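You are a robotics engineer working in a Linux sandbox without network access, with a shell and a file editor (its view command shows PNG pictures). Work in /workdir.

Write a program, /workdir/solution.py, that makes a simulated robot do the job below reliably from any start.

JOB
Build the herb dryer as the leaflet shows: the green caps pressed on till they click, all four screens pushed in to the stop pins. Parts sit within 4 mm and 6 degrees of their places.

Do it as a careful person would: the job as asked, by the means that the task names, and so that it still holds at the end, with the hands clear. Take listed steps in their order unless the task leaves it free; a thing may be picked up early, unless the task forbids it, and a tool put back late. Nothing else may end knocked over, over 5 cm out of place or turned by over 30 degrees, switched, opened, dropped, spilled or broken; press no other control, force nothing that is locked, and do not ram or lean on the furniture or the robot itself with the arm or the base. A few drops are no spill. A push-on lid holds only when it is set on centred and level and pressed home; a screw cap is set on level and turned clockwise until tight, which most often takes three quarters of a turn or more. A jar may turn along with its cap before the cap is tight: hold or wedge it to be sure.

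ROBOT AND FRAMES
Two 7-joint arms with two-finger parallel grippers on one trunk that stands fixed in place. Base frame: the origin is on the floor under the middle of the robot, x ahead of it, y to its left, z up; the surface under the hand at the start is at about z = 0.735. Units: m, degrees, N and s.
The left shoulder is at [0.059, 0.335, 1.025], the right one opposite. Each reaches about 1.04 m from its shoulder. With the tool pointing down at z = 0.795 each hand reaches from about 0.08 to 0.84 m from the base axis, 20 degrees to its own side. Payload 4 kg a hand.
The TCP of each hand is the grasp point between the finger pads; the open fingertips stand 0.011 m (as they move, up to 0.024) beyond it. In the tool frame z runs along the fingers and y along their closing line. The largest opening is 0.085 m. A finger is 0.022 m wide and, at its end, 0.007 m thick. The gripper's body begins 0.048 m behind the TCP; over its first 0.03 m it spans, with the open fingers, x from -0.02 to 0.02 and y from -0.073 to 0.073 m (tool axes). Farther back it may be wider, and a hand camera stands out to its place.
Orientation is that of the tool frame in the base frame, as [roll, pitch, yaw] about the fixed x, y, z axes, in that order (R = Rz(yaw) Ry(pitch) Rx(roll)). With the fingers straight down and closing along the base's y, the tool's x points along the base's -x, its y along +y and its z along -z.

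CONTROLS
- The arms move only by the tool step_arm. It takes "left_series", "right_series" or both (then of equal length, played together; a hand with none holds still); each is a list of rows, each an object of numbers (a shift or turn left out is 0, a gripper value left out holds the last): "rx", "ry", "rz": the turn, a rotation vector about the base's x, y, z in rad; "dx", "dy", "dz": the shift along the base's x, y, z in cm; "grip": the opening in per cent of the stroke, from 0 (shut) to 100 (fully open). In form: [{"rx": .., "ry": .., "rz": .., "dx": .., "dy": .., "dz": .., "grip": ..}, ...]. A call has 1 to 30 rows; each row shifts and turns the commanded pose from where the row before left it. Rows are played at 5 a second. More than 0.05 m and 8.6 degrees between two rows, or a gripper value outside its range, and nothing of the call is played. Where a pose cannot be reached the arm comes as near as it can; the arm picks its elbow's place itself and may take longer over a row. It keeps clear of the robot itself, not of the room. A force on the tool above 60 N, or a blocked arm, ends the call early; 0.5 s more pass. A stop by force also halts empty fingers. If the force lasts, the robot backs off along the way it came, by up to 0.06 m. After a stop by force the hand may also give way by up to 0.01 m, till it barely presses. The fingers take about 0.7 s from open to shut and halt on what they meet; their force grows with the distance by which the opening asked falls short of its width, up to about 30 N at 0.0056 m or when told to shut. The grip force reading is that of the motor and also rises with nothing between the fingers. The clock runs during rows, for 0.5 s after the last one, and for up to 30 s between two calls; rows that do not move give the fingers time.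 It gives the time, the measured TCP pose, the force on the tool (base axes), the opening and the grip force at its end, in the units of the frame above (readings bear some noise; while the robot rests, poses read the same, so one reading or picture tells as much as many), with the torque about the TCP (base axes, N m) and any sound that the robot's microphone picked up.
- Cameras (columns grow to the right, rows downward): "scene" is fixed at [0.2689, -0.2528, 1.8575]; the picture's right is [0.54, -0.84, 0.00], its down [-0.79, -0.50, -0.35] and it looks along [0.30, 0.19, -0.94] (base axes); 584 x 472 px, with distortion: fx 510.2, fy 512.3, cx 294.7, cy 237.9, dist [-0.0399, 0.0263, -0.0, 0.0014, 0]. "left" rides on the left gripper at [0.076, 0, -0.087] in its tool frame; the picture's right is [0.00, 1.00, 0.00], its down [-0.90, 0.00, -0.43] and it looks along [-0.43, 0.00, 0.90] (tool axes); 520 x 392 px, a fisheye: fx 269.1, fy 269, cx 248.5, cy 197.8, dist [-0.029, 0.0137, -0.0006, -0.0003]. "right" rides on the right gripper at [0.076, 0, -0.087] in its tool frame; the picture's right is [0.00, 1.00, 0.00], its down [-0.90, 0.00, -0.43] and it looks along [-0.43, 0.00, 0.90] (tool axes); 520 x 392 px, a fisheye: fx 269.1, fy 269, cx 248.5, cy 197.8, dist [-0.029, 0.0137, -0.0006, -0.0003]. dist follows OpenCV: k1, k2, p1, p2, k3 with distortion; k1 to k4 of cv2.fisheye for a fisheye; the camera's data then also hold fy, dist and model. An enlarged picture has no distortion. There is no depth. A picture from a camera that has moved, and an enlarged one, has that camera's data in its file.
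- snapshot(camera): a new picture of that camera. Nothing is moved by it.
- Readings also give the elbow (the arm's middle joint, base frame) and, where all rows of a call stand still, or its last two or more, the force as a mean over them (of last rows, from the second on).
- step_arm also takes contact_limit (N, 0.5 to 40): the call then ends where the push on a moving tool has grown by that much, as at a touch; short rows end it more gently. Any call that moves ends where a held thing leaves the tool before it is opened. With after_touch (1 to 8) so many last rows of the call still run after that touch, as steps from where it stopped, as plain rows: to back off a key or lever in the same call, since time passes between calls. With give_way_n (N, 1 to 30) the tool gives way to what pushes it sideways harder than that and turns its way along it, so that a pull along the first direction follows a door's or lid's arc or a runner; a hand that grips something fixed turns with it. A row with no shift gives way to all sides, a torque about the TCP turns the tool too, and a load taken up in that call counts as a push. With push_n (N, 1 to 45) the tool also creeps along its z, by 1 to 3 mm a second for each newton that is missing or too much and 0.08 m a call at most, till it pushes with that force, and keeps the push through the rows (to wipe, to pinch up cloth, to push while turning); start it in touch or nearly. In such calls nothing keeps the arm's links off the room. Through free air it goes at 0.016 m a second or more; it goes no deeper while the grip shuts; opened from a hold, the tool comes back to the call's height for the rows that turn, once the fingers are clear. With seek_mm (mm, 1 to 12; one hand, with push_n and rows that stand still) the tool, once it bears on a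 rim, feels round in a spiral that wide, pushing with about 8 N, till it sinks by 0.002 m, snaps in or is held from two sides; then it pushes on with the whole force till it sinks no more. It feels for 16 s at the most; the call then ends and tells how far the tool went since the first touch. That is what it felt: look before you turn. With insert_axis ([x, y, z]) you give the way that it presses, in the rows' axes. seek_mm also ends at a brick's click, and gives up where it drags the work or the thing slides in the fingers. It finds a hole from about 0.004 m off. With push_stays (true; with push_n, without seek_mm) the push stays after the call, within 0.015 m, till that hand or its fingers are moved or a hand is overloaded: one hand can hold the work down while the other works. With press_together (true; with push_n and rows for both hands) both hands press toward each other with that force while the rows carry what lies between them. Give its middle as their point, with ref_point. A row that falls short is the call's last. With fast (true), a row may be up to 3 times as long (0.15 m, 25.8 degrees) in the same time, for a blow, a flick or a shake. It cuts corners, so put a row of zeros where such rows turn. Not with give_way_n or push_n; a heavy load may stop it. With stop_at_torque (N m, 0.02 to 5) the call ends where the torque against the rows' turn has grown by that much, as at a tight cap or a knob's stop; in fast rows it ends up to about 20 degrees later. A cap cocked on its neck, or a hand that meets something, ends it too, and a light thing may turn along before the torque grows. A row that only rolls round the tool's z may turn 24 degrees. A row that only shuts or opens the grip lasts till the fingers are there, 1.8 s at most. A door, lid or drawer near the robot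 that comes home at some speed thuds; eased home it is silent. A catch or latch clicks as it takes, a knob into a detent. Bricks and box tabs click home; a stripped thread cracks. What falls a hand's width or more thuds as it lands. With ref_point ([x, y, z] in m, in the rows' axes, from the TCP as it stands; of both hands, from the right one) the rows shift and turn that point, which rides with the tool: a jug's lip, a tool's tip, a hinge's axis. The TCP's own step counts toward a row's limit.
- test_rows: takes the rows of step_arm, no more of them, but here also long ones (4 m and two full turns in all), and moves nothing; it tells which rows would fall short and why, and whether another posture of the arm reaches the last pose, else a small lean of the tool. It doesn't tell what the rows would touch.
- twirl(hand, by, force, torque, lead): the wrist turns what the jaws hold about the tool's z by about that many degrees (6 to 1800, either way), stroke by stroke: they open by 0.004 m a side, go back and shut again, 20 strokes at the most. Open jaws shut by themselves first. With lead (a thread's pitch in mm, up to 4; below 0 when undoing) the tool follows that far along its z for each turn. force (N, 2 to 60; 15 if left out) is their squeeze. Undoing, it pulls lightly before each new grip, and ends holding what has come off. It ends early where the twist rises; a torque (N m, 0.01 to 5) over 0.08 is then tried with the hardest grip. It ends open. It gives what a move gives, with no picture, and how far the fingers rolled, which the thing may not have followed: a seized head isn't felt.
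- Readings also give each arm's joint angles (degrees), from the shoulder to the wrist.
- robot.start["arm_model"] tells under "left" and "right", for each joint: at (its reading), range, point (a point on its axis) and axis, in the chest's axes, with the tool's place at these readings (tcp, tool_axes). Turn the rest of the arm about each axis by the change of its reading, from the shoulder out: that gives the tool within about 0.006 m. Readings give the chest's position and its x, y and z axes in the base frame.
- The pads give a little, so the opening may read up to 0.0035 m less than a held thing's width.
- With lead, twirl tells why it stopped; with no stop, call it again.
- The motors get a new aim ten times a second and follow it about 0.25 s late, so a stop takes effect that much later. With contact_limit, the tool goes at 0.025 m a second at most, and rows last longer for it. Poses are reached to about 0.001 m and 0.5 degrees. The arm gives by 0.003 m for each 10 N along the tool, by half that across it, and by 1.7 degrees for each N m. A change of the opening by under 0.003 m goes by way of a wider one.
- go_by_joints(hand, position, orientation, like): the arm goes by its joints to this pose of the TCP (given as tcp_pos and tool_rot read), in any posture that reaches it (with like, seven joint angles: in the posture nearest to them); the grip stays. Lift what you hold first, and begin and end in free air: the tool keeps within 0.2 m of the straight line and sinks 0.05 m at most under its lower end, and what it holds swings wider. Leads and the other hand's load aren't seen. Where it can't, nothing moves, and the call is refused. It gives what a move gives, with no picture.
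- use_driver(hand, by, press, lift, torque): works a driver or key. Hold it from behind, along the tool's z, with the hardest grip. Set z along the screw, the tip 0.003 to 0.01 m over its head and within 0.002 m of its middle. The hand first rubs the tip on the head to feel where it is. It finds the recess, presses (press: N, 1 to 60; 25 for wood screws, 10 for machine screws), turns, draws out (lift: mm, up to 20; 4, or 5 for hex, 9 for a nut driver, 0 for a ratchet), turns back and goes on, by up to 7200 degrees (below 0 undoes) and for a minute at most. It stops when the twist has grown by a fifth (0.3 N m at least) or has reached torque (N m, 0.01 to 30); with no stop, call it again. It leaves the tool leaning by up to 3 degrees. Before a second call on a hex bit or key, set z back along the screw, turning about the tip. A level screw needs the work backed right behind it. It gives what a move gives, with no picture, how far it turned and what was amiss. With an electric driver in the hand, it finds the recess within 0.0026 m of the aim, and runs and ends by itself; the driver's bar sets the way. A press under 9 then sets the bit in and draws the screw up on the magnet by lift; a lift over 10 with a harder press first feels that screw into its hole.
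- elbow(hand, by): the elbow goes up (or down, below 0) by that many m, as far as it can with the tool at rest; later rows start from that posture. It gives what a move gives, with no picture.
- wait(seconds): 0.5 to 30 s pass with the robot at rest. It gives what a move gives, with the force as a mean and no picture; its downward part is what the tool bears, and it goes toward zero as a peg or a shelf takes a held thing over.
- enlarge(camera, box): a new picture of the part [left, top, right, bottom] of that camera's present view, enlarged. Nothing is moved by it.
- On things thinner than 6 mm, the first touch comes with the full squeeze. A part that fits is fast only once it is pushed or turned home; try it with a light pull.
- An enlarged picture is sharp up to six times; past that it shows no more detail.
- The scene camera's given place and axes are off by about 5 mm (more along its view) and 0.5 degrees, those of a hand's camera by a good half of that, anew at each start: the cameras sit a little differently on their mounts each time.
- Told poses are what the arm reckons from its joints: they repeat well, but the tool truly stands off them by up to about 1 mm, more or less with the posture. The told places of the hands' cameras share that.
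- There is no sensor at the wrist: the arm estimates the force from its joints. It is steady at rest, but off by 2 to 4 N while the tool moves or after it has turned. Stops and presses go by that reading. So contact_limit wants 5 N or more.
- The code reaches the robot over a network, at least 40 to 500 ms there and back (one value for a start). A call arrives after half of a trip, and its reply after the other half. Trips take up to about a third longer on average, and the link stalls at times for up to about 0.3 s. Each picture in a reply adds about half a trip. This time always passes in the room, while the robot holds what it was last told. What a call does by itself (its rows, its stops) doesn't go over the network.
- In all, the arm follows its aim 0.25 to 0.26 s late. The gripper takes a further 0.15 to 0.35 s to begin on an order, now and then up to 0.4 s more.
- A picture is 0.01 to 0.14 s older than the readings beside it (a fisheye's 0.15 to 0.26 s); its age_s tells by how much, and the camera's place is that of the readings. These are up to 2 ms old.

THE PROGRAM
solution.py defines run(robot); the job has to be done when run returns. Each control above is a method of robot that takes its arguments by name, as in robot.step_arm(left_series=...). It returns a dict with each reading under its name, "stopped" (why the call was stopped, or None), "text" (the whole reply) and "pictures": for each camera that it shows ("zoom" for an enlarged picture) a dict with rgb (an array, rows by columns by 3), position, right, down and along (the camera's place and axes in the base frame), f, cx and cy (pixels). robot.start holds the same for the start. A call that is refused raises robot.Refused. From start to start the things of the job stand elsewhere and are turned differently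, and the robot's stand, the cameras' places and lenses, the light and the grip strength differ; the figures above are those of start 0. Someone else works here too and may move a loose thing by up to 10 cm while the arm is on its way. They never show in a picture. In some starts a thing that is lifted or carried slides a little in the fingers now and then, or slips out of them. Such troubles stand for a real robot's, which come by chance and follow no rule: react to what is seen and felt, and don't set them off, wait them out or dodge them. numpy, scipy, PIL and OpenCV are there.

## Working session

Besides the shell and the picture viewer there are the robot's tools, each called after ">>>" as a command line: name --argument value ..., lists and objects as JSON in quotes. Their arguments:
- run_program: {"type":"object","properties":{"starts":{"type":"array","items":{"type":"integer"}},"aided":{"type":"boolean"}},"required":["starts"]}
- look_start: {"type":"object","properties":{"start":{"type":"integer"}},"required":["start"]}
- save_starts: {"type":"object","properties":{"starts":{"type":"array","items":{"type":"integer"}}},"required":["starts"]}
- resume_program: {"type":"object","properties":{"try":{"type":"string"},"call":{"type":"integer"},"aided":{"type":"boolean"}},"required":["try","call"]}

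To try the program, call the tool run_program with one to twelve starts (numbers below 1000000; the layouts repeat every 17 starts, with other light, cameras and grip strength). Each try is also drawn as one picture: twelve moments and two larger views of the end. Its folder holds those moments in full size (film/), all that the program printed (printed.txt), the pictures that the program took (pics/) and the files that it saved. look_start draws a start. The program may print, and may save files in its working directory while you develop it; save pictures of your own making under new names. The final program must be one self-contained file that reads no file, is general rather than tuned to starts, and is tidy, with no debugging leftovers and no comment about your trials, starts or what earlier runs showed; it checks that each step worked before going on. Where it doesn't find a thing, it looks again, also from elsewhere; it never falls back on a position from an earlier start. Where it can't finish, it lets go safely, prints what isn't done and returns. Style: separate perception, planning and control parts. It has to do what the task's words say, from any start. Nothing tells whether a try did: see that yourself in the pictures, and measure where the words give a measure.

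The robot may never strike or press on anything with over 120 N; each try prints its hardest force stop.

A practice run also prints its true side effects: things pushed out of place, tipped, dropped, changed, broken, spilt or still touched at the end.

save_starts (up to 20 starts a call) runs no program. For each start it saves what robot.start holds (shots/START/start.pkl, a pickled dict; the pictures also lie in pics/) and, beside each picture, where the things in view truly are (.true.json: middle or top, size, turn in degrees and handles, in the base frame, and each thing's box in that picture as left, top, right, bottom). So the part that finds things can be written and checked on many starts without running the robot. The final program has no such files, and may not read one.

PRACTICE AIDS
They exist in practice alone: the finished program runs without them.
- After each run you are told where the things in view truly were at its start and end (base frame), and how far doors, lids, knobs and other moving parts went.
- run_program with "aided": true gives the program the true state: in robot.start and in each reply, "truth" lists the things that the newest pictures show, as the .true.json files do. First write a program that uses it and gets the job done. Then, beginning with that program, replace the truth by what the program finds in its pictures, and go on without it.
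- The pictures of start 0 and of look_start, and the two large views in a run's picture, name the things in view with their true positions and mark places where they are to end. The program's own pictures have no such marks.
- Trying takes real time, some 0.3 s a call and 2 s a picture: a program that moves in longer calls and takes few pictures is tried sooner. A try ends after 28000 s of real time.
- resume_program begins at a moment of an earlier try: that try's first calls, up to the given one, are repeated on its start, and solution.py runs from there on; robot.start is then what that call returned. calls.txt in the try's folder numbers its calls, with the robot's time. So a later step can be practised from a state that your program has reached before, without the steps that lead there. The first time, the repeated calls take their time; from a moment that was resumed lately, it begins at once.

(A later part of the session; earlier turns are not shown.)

```bash
cd /workdir && cat src/c_find.py
```

```text
def colour_match(body, views, others):
    """The share of a body's sample points that show their colour, as a mean over its colours."""
    shares = []
    for name, points in body.shape.colours.items():
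        points, hits = apply(body.pose, points), []
        for view in views:
            seen = view.sees(points, others)
            seen &= ~body.hides(points + 16 * MM * unit(view.eye - points), view.eye)
            hits.extend(has_colour(tint(view.colours(points)) - view.board_tint, name)[seen])
        if hits:
            shares.append(np.mean(hits))
    return np.mean(shares) if shares else 0.3


def is_recognised(body, support, views, others):
    """Whether edges and colours together show that the body is there. Many of a frame's edges are
    faint."""
    colour, least = colour_match(body, views, others), 0.6 if body.shape is SCREEN else 0.45
    support += 0.1 * (body.shape is FRAME)
    return support > least and colour > 0.25 and support + 0.5 * colour > 0.9


class FlatMap:
    """Several views laid over each other on one level plane, as maps of edges and colours. Since
    a sheen may wash a colour out, it counts for much even if only few of the views show it."""

    CELL = 2 * MM
    DIRECTIONS = 8

    def __init__(self, views, plane, bounds, bodies):
        grid = np.meshgrid(*[np.arange(*ends, self.CELL) for ends in bounds], 0.0)
        self.cells = np.stack(grid, axis=-1)[:, :, 0]
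        points = apply(plane, self.cells)
        across = ring(0, 0, 0, 1, 2 * self.DIRECTIONS)[:self.DIRECTIONS, :2].astype(np.float32)
        weights, total = 1e-3, 0.4e-3
        for view in views:
            coarse = points[1::3, 1::3]
            seen = view.sees(coarse.reshape(-1, 3), bodies).reshape(coarse.shape[:2])
            weight = (seen * unit(view.eye - coarse)[..., 2] ** 6).astype(np.float32)
            weight = cv2.resize(weight, points.shape[1::-1])
            flat = sample(view.rgb, view.project(points))
            slopes, tints = contrast(flat, 0.8), tint(flat) - view.board_tint
            layers = [cv2.dilate(edge_response(slopes, direction), None) for direction in across]
            layers += [has_colour(tints, name).astype(np.float32) for name in COLOURS]
            weights, total = weights + weight, total + weight * np.array(layers)
        layers = np.array([cv2.GaussianBlur(layer, (0, 0), 0.7) for layer in total / weights])
        self.edges = layers[:self.DIRECTIONS]
        self.colours = dict(zip(COLOURS, np.sqrt(layers[self.DIRECTIONS:])))

    def match(self, points, tangents, colours):
        """For each cell, how well a pattern of edges and colours fits when it is centred there."""
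        def shifted(layer, point):
            move = np.c_[np.eye(2), -np.round(point[:2] / self.CELL)]
            return cv2.warpAffine(layer, move, layer.shape[::-1], flags=cv2.INTER_NEAREST)

        score = np.mean([sum(shifted(self.colours[name], point) for point in at) / len(at)
                         for name, at in colours.items()], axis=0)
        score[score < 0.65] = 0
        rows, columns = np.nonzero(score)
        across = (heading(tangents.T) + 90) / 180
        bins = np.round(across * self.DIRECTIONS).astype(int) % self.DIRECTIONS
        x, y = np.round(points[:, :2] / self.CELL).astype(int).T
        score[rows, columns] *= self.edges[
            bins, np.clip(rows[:, None] + y, 0, score.shape[0] - 1),
            np.clip(columns[:, None] + x, 0, score.shape[1] - 1)].mean(1)
        return score


def likely_poses(shape, rest, views, ground, bounds, bodies, count=6):
    """The best places for a shape that lies on a level ground, as (score, pose)."""
    model = Body(shape, shape.lying(rest))
    points, tangents = model.edge_points(0.4 * UP, min(shape.radius / 8, 5 * MM))
    level = np.abs(points[:, 2] - points[:, 2:]) < 4 * MM
    common = level.sum(1) > 0.6 * level.sum(1).max()
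    chosen = level[np.argmax(np.where(common, points[:, 2], -1))]
    flat = FlatMap(views, ground @ shift(z=np.median(points[chosen, 2])), bounds, bodies)
    yaws = [turn("z", yaw) for yaw in ([0] if shape is CAP else range(0, 360, 3))]
    best, best_yaw = np.zeros(flat.cells.shape[:2]), np.zeros(flat.cells.shape[:2], int)
    for index, yaw in enumerate(yaws):
        colours = {name: apply(yaw @ model.pose, at) for name, at in shape.colours.items()}
        score = flat.match(apply(yaw, points[chosen]), apply(yaw, tangents[chosen]), colours)
        best_yaw[score > best] = index
        best = np.maximum(best, score)
    found = []
    while len(found) < count and best.max() > 0.1:
        cell = np.unravel_index(best.argmax(), best.shape)
        pose = ground @ shift(*flat.cells[cell]) @ yaws[best_yaw[cell]] @ model.pose
        found.append((best[cell], pose))
        best[norm(flat.cells - flat.cells[cell]) < 16 * MM] = 0
    return found


def mouth_evidence(cap, views, others):
    """Above 0 if the cap's end faces look as they should: dark at the mouth, plain at the top."""
    votes = []
    for view, end in itertools.product(views, (-1, 1)):
        face = apply(cap.pose, np.vstack([ring(0, 0, 9 * end, r, 8)[1:] for r in (2, 7)]) * MM)
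        facing = angle_between(view.eye - face[0], end * cap.pose[:3, 2]) < 62
        if facing and view.sees(face, others).all():
            inner, outer = np.median(view.colours(face).sum(1).reshape(2, -1), axis=1)
            votes.append(end * np.clip((inner / (outer + 1) - 0.68) / 0.2, -1, 1))
    return np.mean(votes) if votes else 0.0


def fit_cap(middle, views, others):
    """Fits a cap that lies in any way: first its axis, then which end is its mouth."""
    attitudes = [LEVEL] + [turn("ZY", [yaw, tilt]) for tilt, turned in ((45, 360), (90, 180))
                           for yaw in range(0, turned, turned // 6)]
    rough = sorted((fit_body(Body(CAP, shift(*middle) @ attitude), views, others,
                             leeway(3, (12, 12, 0.1))) for attitude in attitudes),
                   key=lambda fit: fit.support)
    fits = [fit_body(Body(CAP, fit.pose @ turn("y", flip)), views, others, leeway(1, (5, 5, 0.1)))
            for fit in rough[-2:] for flip in (0, 180)]
    return max(fits, key=lambda fit: fit.support
               + 0.3 * min(mouth_evidence(Body(CAP, fit.pose), views, others), 0))


def overlap(body, other, margin):
    """The share of a body's sample points that lie within the margin of another body."""
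    core = apply(body.pose, np.vstack(list(body.shape.colours.values())))
    return np.mean(other.distance(core, 2 * margin) < margin)


class Workplace:
    """What is known of the things on the table. Mirages are parts that seemed to be there from
    afar but were not on a close look."""

    SEARCHED = (-0.33, 0.40), (-0.60, 0.62)
    FLAT = leeway((1.5, 1.5, 0.05), (0.1, 0.1, 2))
    DRIFT = {BASE: (0.01, 0.01, 0.01), FRAME: (2, 4, 0.01), RAIL: (2, 3, 0.01)}
    PLAY = {FRAME: leeway((0.5, 0.3, 0.02), (0.7, 0.02, 0.08)),
            RAIL: leeway((0.7, 0.7, 0.02), (0.02, 0.02, 0.3))}

    def __init__(self, base_pose):
        self.base, self.board, self.table = (Body(s, base_pose) for s in (BASE, BOARD, TABLE))
        self.grounds = [self.base, self.board, self.table]
        self.fixtures = self.grounds + [Body(HOLDERS, base_pose), Body(WALLS, base_pose)]
        self.loose, self.fitted = self.parts_in_holders(), []
        self.leaflet, self.mirages = None, []

    def parts_in_holders(self):
        return [Body(shape, self.board.pose @ pose)
                for shape, poses in IN_HOLDERS.items() for pose in poses]

    def bodies(self, but=None):
        return [body for body in [*self.fixtures, *self.loose, *self.fitted, self.leaflet]
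                if body is not but and body is not None]

    def missing(self):
        return [shape for shape, count in KIT.items()
                if sum(body.shape is shape for body in self.bodies()) < count]

    def ground_under(self, point):
        """The uppermost of base, board and table that lies under the point, if any."""
        return next((ground for ground in self.grounds if ground.is_under(point)), None)

    def find_dryer(self, views):
        """Follows the base, and all that is fitted to it, if it has been shifted."""
        dryer = [self.base, *self.fitted]

        def fit_at(pose, mm, index=0):
            carried = [Body(part.shape, pose @ inv(self.base.pose) @ part.pose) for part in dryer]
            return fit_body(carried.pop(index), views, carried,
                            leeway((mm, mm, 0.05), (0.05, 0.05, mm / 3)), pose)

        def rated(fit):
            """The fit with the support of the base, the frames and the rails together."""
            fits = [fit_at(fit.pose, 1, index) for index in range(min(len(dryer), 5))]
            return fit._replace(support=np.mean([one.support for one in fits]))

        fit = rated(fit_at(self.base.pose, 3))
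        if fit.support < 0.5:
            grid = itertools.product(np.linspace(-0.1, 0.1, 9), repeat=2)
            fits = sorted((fit_at(shift(x, y) @ self.base.pose, 8) for x, y in grid),
                          key=lambda fit: fit.support)
            fit = best_of(map(rated, fits[-6:]))
        if fit.support > 0.5 and not self.base.is_near(fit.pose, 3, 1):
            x, y, _ = fit.pose[:3, 3]
            pose = shift(x, y, self.base.pose[2, 3]) @ turn("z", heading(fit.pose[:, 0]))
            move = pose @ inv(self.base.pose)
            for body in dryer:
                body.pose = move @ body.pose

    def find_leaflet(self, views):
        bounds = (0.1, 0.5), self.SEARCHED[1]
        fits = [fit_body(Body(LEAFLET, pose), views, self.fixtures,
                         leeway((5, 15, 1), (0.2, 1, 2)), shift(*pose[:3, 3]))
                for _, pose in likely_poses(LEAFLET, LEAFLET.rests[0], views,
                                            self.table.top, bounds, self.fixtures, 3)]
        if fits and (best := best_of(fits)).support > 0.5:
            self.leaflet = Body(LEAFLET, best.pose)

    def find_loose_parts(self, views, guesses, thorough):
        """Looks for all parts that are not yet fitted: where they were or are guessed to be, then
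        all over in their usual attitude, then in the dryer and, if thorough, in any attitude."""
        guesses, self.loose = self.loose + guesses, []
        dryer, spread = Body(DRYER, self.base.pose), leeway((3, 2, 1), 1.5)
        inside = [guess for guess in guesses if overlap(guess, dryer, MM)]
        self._admit([guess for guess in guesses if guess not in inside], views, spread)
        for shape in self.missing():
            self._search(shape, shape.rests[:1], [self.board, self.table], views)
        self._admit(inside, views, spread)
        for shape in self.missing() if thorough else ():
            self._search(shape, shape.rests, self.grounds, views)

    def _search(self, shape, rests, grounds, views):
        found = [(score, pose) for rest, ground in itertools.product(rests, grounds)
                 for score, pose in likely_poses(shape, rest, views, ground.top,
                                                 self._bounds(ground, shape), self.bodies())
                 if score > 0.35 and self._lies_on(Body(shape, pose), ground)]
        found.sort(key=lambda entry: -entry[0])
        self._admit([Body(shape, pose) for _, pose in found], views, leeway((3, 3, 2), 2))

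    def _bounds(self, ground, shape):
        low, high = ground.shape.low[:2] - shape.radius, ground.shape.high[:2] + shape.radius
        return np.clip([low, high], *np.transpose(self.SEARCHED)).T

    def _lies_on(self, body, ground):
        grounds = [self.ground_under(point) for point in ring(*body.middle, 6 * MM, 4)]
        return ground in grounds and self.ground_under(body.middle) is not None

    def _admit(self, candidates, views, spread):
        """Takes on, of each kind that is missing, those candidates that the views confirm."""
        for body in candidates:
            others, parts = self.bodies(), self.loose + self.fitted
            if (body.shape not in self.missing()
                    or any(overlap(body, part, 2 * MM) > 0.2 for part in parts)):
                continue
            fit = fit_body(body, views, others, spread, shift(*body.pose[:3, 3]))
            body.pose = fit.pose
            doubtful, double = (
                any(overlap(body, one, margin) > 0.5 for one in group if one.shape is body.shape)
                for group, margin in ((self.mirages, 10 * MM), (parts, 5 * MM)))
            if not double and is_recognised(body, fit.support - 0.2 * doubtful, views, others):
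                self.loose.append(body)

    def refit(self, body, guesses, views, spread, centre, hands=()):
        """Corrects a body's pose from new views, starting from each of the guessed poses. Gives the
        fit, or None if the views do not show the body."""
        others = [*hands, *self.bodies(body)]
        fit = best_of(fit_body(Body(body.shape, pose), views, others, spread, shift(*centre))
                      for pose in guesses)
        if (fit.support > 0.75
                or is_recognised(Body(body.shape, fit.pose), fit.support, views, others)):
            body.pose = fit.pose
            return fit
        return None

    def measure_loose(self, part, views):
        """Finds a part's exact pose, however it lies, in close views. Tells if it is there."""
        others, centre, believed = self.bodies(but=part), shift(*part.middle), part.pose
        if part.shape is CAP:
            best = fit_cap(part.middle, views, others)
        else:
            rolls = (0, -30, 30, 90) if part.shape is RAIL else (0,)
            best = best_of(fit_body(Body(part.shape, part.pose @ turn("y", roll)), views, others,
                                    leeway(3, 3), centre) for roll in rolls)
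        part.pose = best.pose
        if not is_recognised(part, best.support - 0.2 * (part.shape is RAIL), views, others):
            part.pose = believed
            self.mirages.append(Body(part.shape, believed))
            return False
        self._settle(part, views, best.support)
        return True

    def _settle(self, part, views, support):
        """Lays a part exactly flat, and on the ground, if it nearly is and either the views agree
        or there is nothing else that it could rest on. One that lies aslant is only kept from
        reaching into the ground."""
        others, centre = self.bodies(but=part), shift(*part.middle)
        ups = [(part.pose @ twin @ inv(rest))[:3, 2]
               for rest in part.shape.rests for twin in part.shape.twins]
        up = max(ups, key=lambda axis: axis[2])
        if angle_between(up, UP) < 12:
            flat = Body(part.shape, centre @ inv(along(part.middle, up)) @ part.pose)
            ground = self.ground_under(part.middle) or self.table
            height = flat.surface[:, 2].min() - ground.top[2, 3]
            alone = (height < 8 * MM
                     and all(self.ground_under(point) is ground for point in flat.corners)
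                     and clearance(others, flat.surface + (2 * MM - height) * UP, MM).min() == MM)
            if alone or height < 3.5 * MM:
                flat.pose = shift(z=-height) @ flat.pose
            fits = [fit_body(flat, [view], others, self.FLAT, centre) for view in views]
            if alone or np.mean([fit.support for fit in fits]) > support - 0.06:
                steps = [step_between(flat.pose, fit.pose) for fit in fits]
                part.pose = stepped(flat.pose, np.mean(steps, axis=0))
        part.pose = shift(z=-clearance(self.grounds, part.surface, 0).min()) @ part.pose

    def line_up(self, outlooks, guides, point, others):
        """Measures fitted parts from several outlooks and shifts the views so that near the point
        they all agree on these parts. Gives each outlook's shift, or None where it shows none."""
        doubts = MM * np.array([(0.8, 0.8, 0.8)] * len(outlooks)
                               + [self.DRIFT[guide.shape] for guide in guides])
        rows, values, shown = list(np.diag(1 / doubts.ravel())), [0.0] * doubts.size, set()
        for (k, views), (j, guide) in itertools.product(enumerate(outlooks),
                                                        enumerate(guides, len(outlooks))):
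            for direction, move in self._apparent_moves(views, guide, point, others):
                row = np.zeros(doubts.shape)
                row[j], row[k] = direction, -direction
                rows.append(row.ravel())
                values.append(direction @ move)
                shown.add(k)
        shifts = [shift(*move) for move in (np.linalg.pinv(rows) @ values).reshape(-1, 3)]
        for k in shown:
            for view in outlooks[k]:
                view.pose, view.doubt = shifts[k] @ view.pose, 0.3
        for guide, move in zip(guides, shifts[len(outlooks):]):
            if shown and guide is not self.base:
                guide.pose = self.planted(guide.shape, move @ guide.pose)
                fit = fit_body(guide, sum((outlooks[k] for k in shown), []),
                               others + self.bodies(guide), self.PLAY[guide.shape])
                if fit.support > 0.5:
                    guide.pose = self.planted(guide.shape, fit.pose)
        return [shifts[k] if k in shown else None for k in range(len(outlooks))]

    def _apparent_moves(self, views, guide, point, others):
        """How a guide seems to have moved at the point, once for each direction in which the views
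        show that well; a direction's length is its weight. No move shows along the line of sight,
        nor along edges that all run alike."""
        frame = along(point, views[0].eye - point)
        fit = fit_warily(guide, views, others + self.bodies(guide),
                         leeway((2.5, 2.5, 0.05), 0.15), leeway((3.5, 3.5, 1), 0.8), frame)
        move = apply(fit.pose @ inv(guide.pose), point) - point
        variances, axes = np.linalg.eigh(fit.covariance[:2, :2])
        return [(frame[:3, :2] @ axis / np.hypot(doubt, 0.15 * MM), move)
                for doubt, axis in zip(np.sqrt(variances), axes.T)
                if fit.support > 0.5 and doubt < 0.35 * MM]

    def has_given_way(self, guides, views, others):
        """Whether fitted parts no longer show where they stood."""
        fits = [fit_body(guide, views, others + self.bodies(guide), leeway(1, 0.2))
                for guide in guides]
        return np.mean([fit.support for fit in fits]) < 0.4

    def planted(self, shape, pose):
        """A fitted frame's foot stands in its slot, whatever its top does."""
        if shape is not FRAME:
            return pose
        x, y, _ = apply(inv(self.base.pose) @ pose, (0, 0, 0.18))
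        foot = np.array([x, np.sign(y) * 0.0807, -SLOT_DEPTH])
        yaw = heading((inv(self.base.pose) @ pose)[:, 0])
        return self.base.pose @ along(foot, np.array([0, y - foot[1], 0.18])) @ turn("z", yaw)


def find_base(view, table_height):
    """The dryer's base in a wide view, or None."""
    ground = shift(z=table_height + BASE.low[2] - TABLE.high[2])
    spread = leeway((3, 3, 1), (0.3, 0.3, 1.5))
    for _, pose in likely_poses(BASE, LEVEL, [view], ground, ((0.15, 1.0), (-0.6, 0.6)), [], 3):
        fits = [fit_body(Body(BASE, pose @ turn("z", yaw)), [view], [], spread) for yaw in (0, 180)]
        best = max(fits, key=lambda fit: fit.support + 0.05 * fit.pose[0, 0])
        if best.support > 0.7:
            return shift(*best.pose[:3, 3]) @ turn("z", heading(best.pose[:, 0]))
    return None


def calibrate_camera(base, views, others):
    """From views of the base out of several directions: how the camera truly sits on its mount,
    and where the base truly is. None if too few of the views agree on that."""
    base = Body(BASE, fit_body(base, views, others, leeway(7, (0.001, 0.001, 1.5))).pose)
    fits = [fit_body(base, [view], others, leeway(3, 0.5)) for view in views]
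    good = [(view.pose, fit) for view, fit in zip(views, fits) if fit.support > 0.75]

    def unpack(x):
        return from_twist(x[:6]), base.pose @ from_twist(np.r_[x[6:9], 0, 0, x[9]])

    def misfits(x):
        mount, pose = unpack(x)
        parts = [x[:6] / leeway(3, 0.4)]
        for camera, fit in good:
            doubt = fit.covariance + np.diag(leeway(0.3, 0.05) ** 2)
            error = to_twist(inv(pose) @ camera @ mount @ inv(camera) @ fit.pose)
            parts.append(np.linalg.cholesky(inv(doubt)).T @ error)
        return np.concatenate(parts)

    solution = least_squares(misfits, np.zeros(10), x_scale=MM, loss="soft_l1", f_scale=2)
    plausible, *agreeing = np.abs(solution.fun).reshape(-1, 6).max(1) < 5
    return unpack(solution.x) if plausible and sum(agreeing) >= 4 else None
```

```bash
cd /workdir && cat src/h_job.py
```

```text
def unlike(views, target, degrees):
    """A penalty for directions that lie within so many degrees of an earlier view."""
    return lambda directions: sum(
        np.maximum(degrees - angle_between(directions, view.eye - target), 0) / 3 for view in views)


class Job:
    ATTEMPTS = 7
    LOOKOUTS = [(-0.09, 0.13), (-0.05, 0.44), (-0.09, -0.13), (-0.05, -0.44)]
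    FURTHER_LOOKOUTS = [(0.15, -0.3), (-0.16, -0.28), (0.12, 0.0), (0.15, 0.3), (-0.16, 0.28)]
    NUDGES = [(0, 0)] * 3 + [(0, 0.6), (0, -0.6), (0, 0), (1, 0), (-1, 0), (0, 1.2), (0, -1.2)]

    def __init__(self, robot):
        self.arms = [Arm(robot, hand) for hand in HANDS]
        self.arms[0].other, self.arms[1].other = reversed(self.arms)
        self.parked = set()
        self.place = self.planner = self.origin = None
        self.steps, self.unheard_snaps = [], 0

    def run(self):
        self.get_bearings()
        self.steps = assembly_steps(self.place.base)
        self.assemble(survey_first=True)
        self.check_assembly()
        self.assemble(survey_first=False)

    def assemble(self, survey_first):
        """Works through the open steps. After a setback it looks over the whole table again."""
        while steps := self.open_steps():
            step = max(steps, key=lambda step: any(map(step.is_entered, self.place.loose)))
            try:
                if survey_first:
                    self.free_hands()
                    self.survey(steps)
                    survey_first = False
                else:
                    self.fit_part(step)
                    self.secure_caps()
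            except Setback as setback:
                print(f"{step.name}: {setback}")
                step.setbacks, survey_first = step.setbacks + 1, True
                if step.setbacks >= self.ATTEMPTS:
                    raise Setback(f"the {step.name} could not be fitted") from None

    def open_steps(self):
        """The steps that may be done now: the next one, or those of all caps that are still off."""
        steps = [step for step in self.steps if step.part is None]
        return [step for step in steps if step is steps[0] or step.shape is steps[0].shape is CAP]

    def check_assembly(self):
        """Looks over the finished dryer and reopens the steps whose parts seem to have moved."""
        views, dryer = [], Body(DRYER, self.place.base.pose)
        for _ in range(3):
            views = self.look_closely(dryer, dryer.surface, views, np.array([-1, 0, 0.8]), 30)
        self.place.line_up([[view] for view in views], [self.place.base], dryer.middle, [])
        for step in [step for step in self.steps if not self.looks_seated(step, views)]:
            self.reopen(step)

    def looks_seated(self, step, views):
        part = Body(step.shape, step.part.pose)
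        return (self.place.refit(part, [part.pose], views, leeway(2, 1), part.middle)
                and step.is_seated(part))

    def reopen(self, step):
        if step.part:
            self.place.fitted.remove(step.part)
            self.place.loose.append(step.part)
            step.part = None

    def stand_clear(self):
        """Empties the hands and takes them away from the work."""
        for action in [self.free_hands] + [functools.partial(self.park, arm) for arm in self.arms]:
            try:
                if self.planner:
                    action()
            except Setback as setback:
                print(f"While standing clear: {setback}")

    # ---- getting about

    def swing(self, arm, goal):
        """Takes the arm to a posture by a free path; by another one if the robot refuses it."""
        for tries_left in reversed(range(4)):
            try:
                for posture in self.planner.route(arm, goal):
                    arm.swing_to(posture)
                return
            except Refusal:
                if not tries_left or arm.kinematics.is_refused(goal):
                    raise

    def park(self, arm):
        """Takes the arm out of the way; the other one first if that hems it in."""
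        if arm not in self.parked:
            try:
                self.swing(arm, self.planner.parking[arm])
            except Blocked:
                for one in (arm.other, arm):
                    self.swing(one, self.planner.parking[one])
            self.parked.add(arm)

    def travel(self, arm, goal):
        self.park(arm.other)
        self.parked.discard(arm)
        self.swing(arm, goal)

    def arm_for(self, point):
        """The arm on the point's side; near the middle, the one that is already at work."""
        return min(self.arms, key=lambda arm: abs(arm.kinematics.shoulder[1] - point[1])
                   + 0.2 * (arm in self.parked))

    # ---- looking

    def get_bearings(self):
        """Finds the base, calibrates both cameras on it and makes the arms agree on its place."""
        self.set_base(self.find_base())
        poses = []
        for arm in self.arms:
            poses.append(self.calibrate(arm))
            self.set_base(stepped(poses[0], step_between(poses[0], poses[-1]) / 2))
        for arm, pose in zip(self.arms, poses):
            arm.bias = shift(*self.place.base.pose[:3, 3] - pose[:3, 3])

    def set_base(self, pose):
        self.place = Workplace(pose)
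        self.planner = Planner(self.place, self.arms)

    def find_base(self):
        for rise in range(3):
            for arm in self.arms:
                if rise:
                    arm.slide_to(shift(-0.05, 0, 0.05) @ arm.pose)
                view = arm.wide_view() if rise else arm.view_of(arm.first_picture)
                if (pose := find_base(view, TABLE_HEIGHT)) is not None:
                    return pose
        raise Setback("the dryer's base is nowhere to be seen")

    def calibrate(self, arm):
        """Looks at the base from several sides to find how the camera sits on the hand."""
        base, views = self.place.base, []
        top, others = apply(base.pose, BASE.segments[:12, 0]), self.place.bodies(but=base)

        def dislike(directions, tools):
            turns = [angle_between(tools[:, :3, 0], view.hand.pose[:3, 0]) for view in views]
            slant = (12, 38, 25, 38)[len(views) % 4]
            return (np.abs(angle_between(directions, UP) - slant) / 8
                    + unlike(views, base.middle, 35)(directions)
                    + sum(np.maximum(75 - turned, 0) / 12 for turned in turns))

        while len(views) < 10:
            self.travel(arm, self.planner.viewpoint(arm, top, 0.28, dislike, base))
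            views += arm.close_views(top)
            if len(views) >= 4 and (found := calibrate_camera(base, views, others)):
                arm.mount, pose = found
                return pose
        raise Setback(f"the {arm.hand} camera does not show the base clearly")

    def survey(self, steps):
        """Looks over the table, from more places if need be, and finds the dryer and all loose
        parts, also those that the steps may have left in it."""
        views = []
        for lookouts in (self.LOOKOUTS, self.FURTHER_LOOKOUTS):
            spots = apply(self.place.board.top, np.c_[lookouts, [0] * len(lookouts)])
            for spot in sorted(spots, key=lambda spot: self.arm_for(spot) in self.parked):
                views.append(self.overlook(self.arm_for(spot), spot))
            if not self.place.leaflet:
                self.place.find_leaflet(views)
            self.place.find_dryer(views)
            guesses = sum((step.stages_of_entry() for step in steps), self.place.parts_in_holders())
            self.place.find_loose_parts(views, guesses, thorough=lookouts is self.FURTHER_LOOKOUTS)
            if self.place.leaflet and not self.place.missing():
                return

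    def overlook(self, arm, spot):
        def dislike(directions, tools):
            return (angle_between(directions, np.array([-0.15, 0, 1])) / 8
                    + angle_between(tools[:, :3, 0], np.array([-1, 0, 0])) / 30)

        self.travel(arm, self.planner.viewpoint(arm, spot[None] + 0.2 * UP, 0.22, dislike))
        if arm.gap < 0.08:
            arm.set_gap(0.085)
        return arm.wide_view()

    def look_closely(self, part, points, views, wish, slant):
        """One more close view of a part, unlike the earlier ones, at about that slant to `wish`."""
        arm = self.arm_for(part.middle)

        def dislike(directions, _):
            return (np.abs(angle_between(directions, wish) - slant) / 15
                    + unlike(views, part.middle, 1.2 * slant + 10)(directions))

        distance = 0.18 + 0.8 * part.shape.radius
        self.travel(arm, self.planner.viewpoint(arm, points, distance, dislike, part))
        return [*views, *arm.close_views(points)]

    def inspect_loose(self, part):
        views = []
        for _ in range(2):
            views = self.look_closely(part, part.surface, views, UP, 22)
        found = self.place.measure_loose(part, views)
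        if found and part.shape is CAP and abs(part.pose[2, 2]) < 0.8:
            if mouth_evidence(part, views, self.place.bodies(part)) < 0.5:
                end = -np.sign(part.pose[0, 2]) * part.pose[:3, 2]
                views = self.look_closely(part, part.surface, views, end + 0.8 * UP, 0)
                found = self.place.measure_loose(part, views)
        if not found:
            raise Setback(f"the {part.shape.name} is not where it was")

    def inspect(self, part, step):
        """Measures a part that is not yet fitted, in the dryer or wherever it lies."""
        if step.is_entered(part):
            views, wish = [], step.direction + 0.6 * UP
            for _ in range(3):
                views = self.look_closely(part, self.with_margin(part), views, wish, 40)
            if self.measure_entered(part, step, [[view] for view in views]):
                return
        self.inspect_loose(part)

    @staticmethod
    def with_margin(part):
        return np.vstack([part.surface, ring(*part.middle - 0.01 * UP, 0.035, 8)])

    def measure_entered(self, part, step, outlooks, hands=()):
        """Measures a part, which may have slid home, against its guides. Tells whether two
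        outlooks or more show both."""
        mark = apply(part.pose, step.mark)
        trims = self.place.line_up(outlooks, step.guides, mark, list(hands))
        outlooks = [views for views, trim in zip(outlooks, trims) if trim is not None]
        guesses = [part.pose, part.nearest_twin(step.seat())]
        return len(outlooks) > 1 and bool(
            self.place.refit(part, guesses, sum(outlooks, []), leeway(2, 1), mark, hands))

    def measure_load(self, arm, outlooks=None, point=None):
        """Finds how the part sits in the hand; without outlooks, by the hand's own camera."""
        part = arm.load
        if outlooks is None:
            outlooks, point = [arm.close_views(part.surface)], arm.pose[:3, 3]
        fit = fit_held(part, arm.trim @ arm.pose, arm.hold, outlooks,
                       [arm.body, *self.place.bodies(part)], point)
        if not (fit.support > 0.5 if len(outlooks) > 1 else is_exact(part.shape, fit)):
            raise Setback(f"the {part.shape.name} does not sit in the fingers as it should")
        part.pose = fit.pose

    # ---- handling

    def fit_part(self, step):
        """Moves a part, as often as it takes, till it is known to sit in a place of its kind."""
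        part = self.choose_part(step)
        for _ in range(6):
            self.inspect(part, step)
            if step.is_seated(part):
                self.accept(part, step)
            else:
                self.advance(part, step)
            if part in self.place.fitted + step.misfits:
                return
        raise Setback(f"the {part.shape.name} does not come to sit in its place")

    def accept(self, part, step):
        part.pose, step.part = step.resting_pose(part), part
        self.place.loose.remove(part)
        self.place.fitted.append(part)

    def advance(self, part, step):
        """Makes one move with a part: to its seat, or to where a better grasp can take it."""
        if step.is_entered(part):
            goal = Station(self.planner, part, part.pose, -step.offset(part))
            move = self.planner.transfer(goal, goal, self.planner.holds(part.shape))
            if move is None:
                raise Setback(f"no hand gets at the {part.shape.name}")
            self.origin = None
            self.pick(part, move, np.zeros(3))
        else:
            upright = part.shape in IN_HOLDERS and part.pose[2, 2] > 0.9
            source = Station(self.planner, part, part.pose, UP * (0.07 if upright else 0.045))
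            goal = self.seat_station(part, step)
            move = self.planner.next_transfer(part, source, goal)
            self.origin = source
            self.pick(part, move, source.way)
            self.travel(move.arm, move.place.away)
        if move.station is not goal:
            self.lay_down(move.arm, move.place)
        elif part.shape is CAP:
            self.leave_cap(move.arm, step, move.place)
        else:
            self.leave_part(move.arm, step, move.place)

    def seat_station(self, part, step):
        short = max(step.end, 0)
        return Station(self.planner, part, step.before_seat(short),
                       step.way - short * step.direction)

    def choose_part(self, step):
        """The part that is easiest to bring to the seat, from the seat's own side if possible."""
        def effort(part):
            needed = step_between(part.pose, part.nearest_twin(step.seat()))
            tries = sum(norm(spot - part.middle) < 15 * MM for spot in step.tried_spots)
            return (not step.is_entered(part), norm(needed[:3] + step.way) + 0.2 * norm(needed[3:])
                    + 0.15 * tries + 0.35 * np.sign(step.side * needed[1]))

        parts = [part for part in self.place.loose
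                 if part.shape is step.shape and part not in step.misfits]
        if not parts:
            step.misfits.clear()
            raise Setback(f"no {step.shape.name} that fits is in sight")
        part = min(parts, key=effort)
        step.tried_spots.append(part.middle)
        return part

    def pick(self, part, move, way):
        arm = move.arm
        part.pose = move.pick.pose
        self.planner.tried_tools.append(part.pose @ move.grasp.pose)
        self.park(arm.other)
        arm.set_gap(move.pick.opening)
        self.travel(arm, move.pick.outside)
        views = arm.close_views(part.surface)
        fit = self.place.refit(part, [part.pose], views, Workplace.FLAT, part.middle)
        if not (fit and is_exact(part.shape, fit)):
            raise Setback(f"the {part.shape.name} is not where it was")
        tool = part.pose @ move.grasp.pose
        if not (arm.feel_to(tool @ shift(z=-0.6 * APPROACH), pace=6 * MM)
                and arm.feel_to(tool, pace=4 * MM)):
            arm.slide_to(tool @ shift(z=-APPROACH))
            raise Setback(f"the hand met something on its way to the {part.shape.name}")
        arm.grab(part, move.grasp.width)
        arm.slide_to(shift(*way) @ tool, pace=6 * MM)
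        self.measure_load(arm)

    def lay_down(self, arm, reach):
        self.measure_load(arm)
        arm.feel_to(arm.tool_for(reach.pose))
        arm.let_go(reach.opening)

    def free_hands(self):
        for arm in self.arms:
            if arm.load and not any(self.set_down(arm, *one) for one in self.refuges(arm.load)):
                raise Setback("there is no place to lay a part down")

    def refuges(self, part):
        """Where a part that is in the way can go, and how far short of that it may touch down: back
        where it came from, or else as low over the board as may be."""
        origins = [self.origin] if self.origin else []
        yield origins, 12 * MM
        for height in (0, 0.008, 0.02, 0.04, 0.065):
            yield self.planner.stages(part, height), np.inf
        yield origins, np.inf

    def set_down(self, arm, stations, shortfall):
        """Leaves the load at the handiest of the stations. Tells whether it could."""
        grasp = arm.grasp()
        reaches = filter(None, (station.reach(arm, grasp, arm.joints) for station in stations))
        if reach := min(reaches, key=lambda reach: reach.cost, default=None):
            self.travel(arm, reach.away)
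            above, down = arm.pose, arm.tool_for(reach.pose)
            arm.feel_to(shift(z=above[2, 3] - down[2, 3]) @ down)
            if arm.feel_to(down) or arm.way_to(down) < shortfall:
                arm.let_go(reach.opening)
            else:
                arm.slide_to(above)
        return not arm.load

    # ---- fitting

    def post_watcher(self, arm, step, reach):
        """Has the other hand look down at the gates from aside, across the direction in which the
        holding hand's camera is blind to long edges; from a new place if it is watching them
        already. Gives the arms that watch them."""
        points = np.vstack([step.surroundings(gate, (6 * MM, 6 * MM, 0)) for gate in step.gates()])
        own, former = ((one.pose @ CAMERA)[:3, 3] - points.mean(0) for one in (arm, arm.other))
        top, watching = points[np.argmax(points[:, 2])], arm.other not in self.parked
        blind = unit(own - own @ step.direction * step.direction) * (step.shape is not CAP)

        def dislike(directions, tools):
            return (np.maximum(np.abs(angle_between(directions, own) - 90) - 20, 0) / 6
                    + np.maximum(angle_between((tools @ CAMERA)[:, :3, 3] - top, UP) - 75, 0) / 2
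                    + watching * np.maximum(45 - angle_between(directions, former), 0) / 4
                    + 8 * (directions @ blind) ** 2)

        try:
            posture = self.planner.viewpoint(arm.other, points, 0.25, dislike, arm.load,
                                             [reach.outside, reach.inside, reach.away])
            self.parked.discard(arm.other)
            self.swing(arm.other, posture)
        except Setback:
            return [arm]
        return [arm, arm.other]

    def sight(self, watchers, step, gate, line_up=True):
        """Measures the held part and what it goes into, in the same pictures."""
        arm = watchers[0]
        wide, near = (step.surroundings(gate, radius * MM) for radius in (40, 14))
        for one in watchers if line_up else ():
            one.trim = LEVEL
        outlooks = [one.close_views(np.vstack([arm.load.surface, wide]), near) for one in watchers]
        opening = apply(step.held_at(gate.distance), gate.lead).mean(0)
        if line_up:
            trims = self.place.line_up(outlooks, gate.guides, opening, [arm.body])
            for one, trim in zip(watchers, trims):
                one.trim = LEVEL if trim is None else trim
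        elif (step.shape is SCREEN
              and self.place.has_given_way(gate.guides, sum(outlooks, []), [arm.body])):
            raise Setback("the screen pushes the dryer along")
        self.measure_load(arm, outlooks, opening)

    def pass_gate(self, watchers, step, gate, nudge):
        """Lines the held part up before an opening and puts it in a little. Tells if it went in."""
        arm = watchers[0]
        for _ in range(3):
            self.sight(watchers, step, gate)
            waiting = step.held_at(gate.distance + step.standoff)
            if arm.load.is_near(waiting, 3, 1.5):
                break
            arm.feel_to(arm.tool_for(waiting))
        aside = shift(*np.array(nudge) * MM)
        arm.feel_to(arm.tool_for(aside @ step.held_at(gate.distance + 3 * MM)), pace=4 * MM)
        before = arm.pose
        inside = aside @ step.held_at(gate.distance - step.probe)
        arm.feel_to(arm.tool_for(inside), pace=step.probe / 5)
        self.sight(watchers, step, gate, line_up=False)
        if step.distance_left(arm.load, gate) < gate.distance - 0.55 * step.probe:
            return True
        arm.slide_to(shift(*(step.standoff - 3 * MM) * step.direction) @ before, pace=4 * MM)
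        return False

    def insert(self, arm, step, reach):
        """Takes the held part through its gates to the seat. Gives the arms that watch it."""
        start = arm.pose
        try:
            watchers = self.post_watcher(arm, step, reach)
            ahead = [gate for gate in step.gates()
                     if step.distance_left(arm.load, gate) > gate.distance - 3 * MM]
            for number, gate in enumerate(ahead):
                if number:
                    arm.feel_to(arm.tool_for(step.held_at(gate.distance + step.standoff)), 5 * MM)
                for misses, nudge in enumerate(self.NUDGES):
                    if misses in (2, 5):
                        watchers = self.post_watcher(arm, step, reach)
                    if self.pass_gate(watchers, step, gate, nudge):
                        break
                else:
                    raise Setback(f"the {step.shape.name} does not go in")
            arm.feel_to(arm.tool_for(step.held_at(max(step.end, 4 * MM))), pace=4 * MM)
            arm.feel_to(arm.tool_for(step.held_at(step.end)), pace=MM)
        except Setback:
            back = (start[:3, 3] - arm.pose[:3, 3]) @ step.direction
            arm.feel_to(shift(*back * step.direction) @ arm.pose, limit=15)
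            raise
        return watchers

    def leave_part(self, arm, step, reach):
        part, watchers = arm.load, self.insert(arm, step, reach)
        arm.let_go(reach.opening)
        outlooks = [one.close_views(self.with_margin(part)) for one in watchers]
        if self.measure_entered(part, step, outlooks, [arm.body]) and step.is_seated(part):
            self.accept(part, step)

    def leave_cap(self, arm, step, reach):
        """A cap does not snap onto every dowel, so it is tried on one after the other."""
        cap = arm.load
        while not self.snap_on(arm, step, reach):
            step.misfits.append(cap)
            arm.slide_to(arm.tool_for(shift(*step.way) @ step.seat()), pace=5 * MM)
            others = [(one, self.seat_station(cap, one).reach(arm, arm.grasp(), arm.joints))
                      for one in self.open_steps() if cap not in one.misfits]
            step, reach = min(((one, reach) for one, reach in others if reach),
                              key=lambda entry: norm(entry[0].offset(cap)), default=(None, None))
            if step is None:
                return self.free_hands()
            self.travel(arm, reach.away)
        step.snapped = True
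        arm.let_go(reach.opening)
        self.accept(cap, step)

    def snap_on(self, arm, step, reach):
        """Presses the held cap onto a dowel. Tells whether it clicked or else is fast, so that
        the frame comes along on a light pull."""
        snaps, frame = self.heard("snap"), step.frame.part
        watchers = self.insert(arm, step, reach)
        for pulls_left in (2, 1, 0):
            if self.heard("snap") == snaps:
                arm.slide_to(arm.tool_for(step.held_at(-9 * MM)), limit=16, pace=1.5 * MM)
            if self.heard("snap") > snaps or not pulls_left:
                self.unheard_snaps += self.heard("snap") == snaps
                return True
            arm.slide_to(shift(z=7 * MM) @ arm.pose, pace=3 * MM)
            views = sum((one.close_views(frame.surface) for one in watchers), [])
            low, high = (fit_body(Body(FRAME, shift(z=rise) @ frame.pose), views,
                                  [arm.body, *self.place.bodies(frame)], leeway(1, 0.5)).support
                         for rise in (0, 6 * MM))
            if low > high - 0.05:
                return False

    def secure_caps(self):
        """Once a cap was heard to pop, presses on the caps, the latest first, till one clicks."""
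        steps = [step for step in self.steps if step.shape is CAP and step.snapped]
        for part in reversed(self.place.fitted):
            if part.shape is CAP and self.fast_caps() < len(steps):
                self.press_home(part)
        if self.fast_caps() < len(steps):
            self.unheard_snaps -= self.fast_caps()
            for step in steps:
                step.snapped = False
                self.reopen(step)
            raise Setback("a cap has come loose")

    def press_home(self, cap):
        station = Station(self.planner, cap, cap.pose, 0.03 * UP)
        holds = [(arm, press, 0) for arm in self.arms for press in presses()]
        if move := self.planner.transfer(station, station, holds):
            arm, tool, snaps = move.arm, move.pick.pose @ move.grasp.pose, self.heard("snap")
            self.travel(arm, move.pick.away)
            arm.set_gap(0)
            for force in (12, 22):
                if self.heard("snap") == snaps:
                    arm.slide_to(shift(z=3 * MM) @ tool, pace=5 * MM)
                    arm.slide_to(shift(z=-force * MM) @ tool, limit=force, pace=1.5 * MM)
            arm.slide_to(shift(*station.way) @ tool)

    def heard(self, sound):
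        return sum(arm.sounds.count(sound) for arm in self.arms)

    def fast_caps(self):
        return self.heard("snap") + self.unheard_snaps - self.heard("pop")


def run(robot):
    job = Job(robot)
    try:
        job.run()
        outcome = "The herb dryer is built."
    except Setback as setback:
        left = ", ".join(step.name for step in job.steps if step.part is None) or "everything"
        outcome = f"Stopped because {setback}. Not done: {left}."
    job.stand_clear()
    print(outcome)
```

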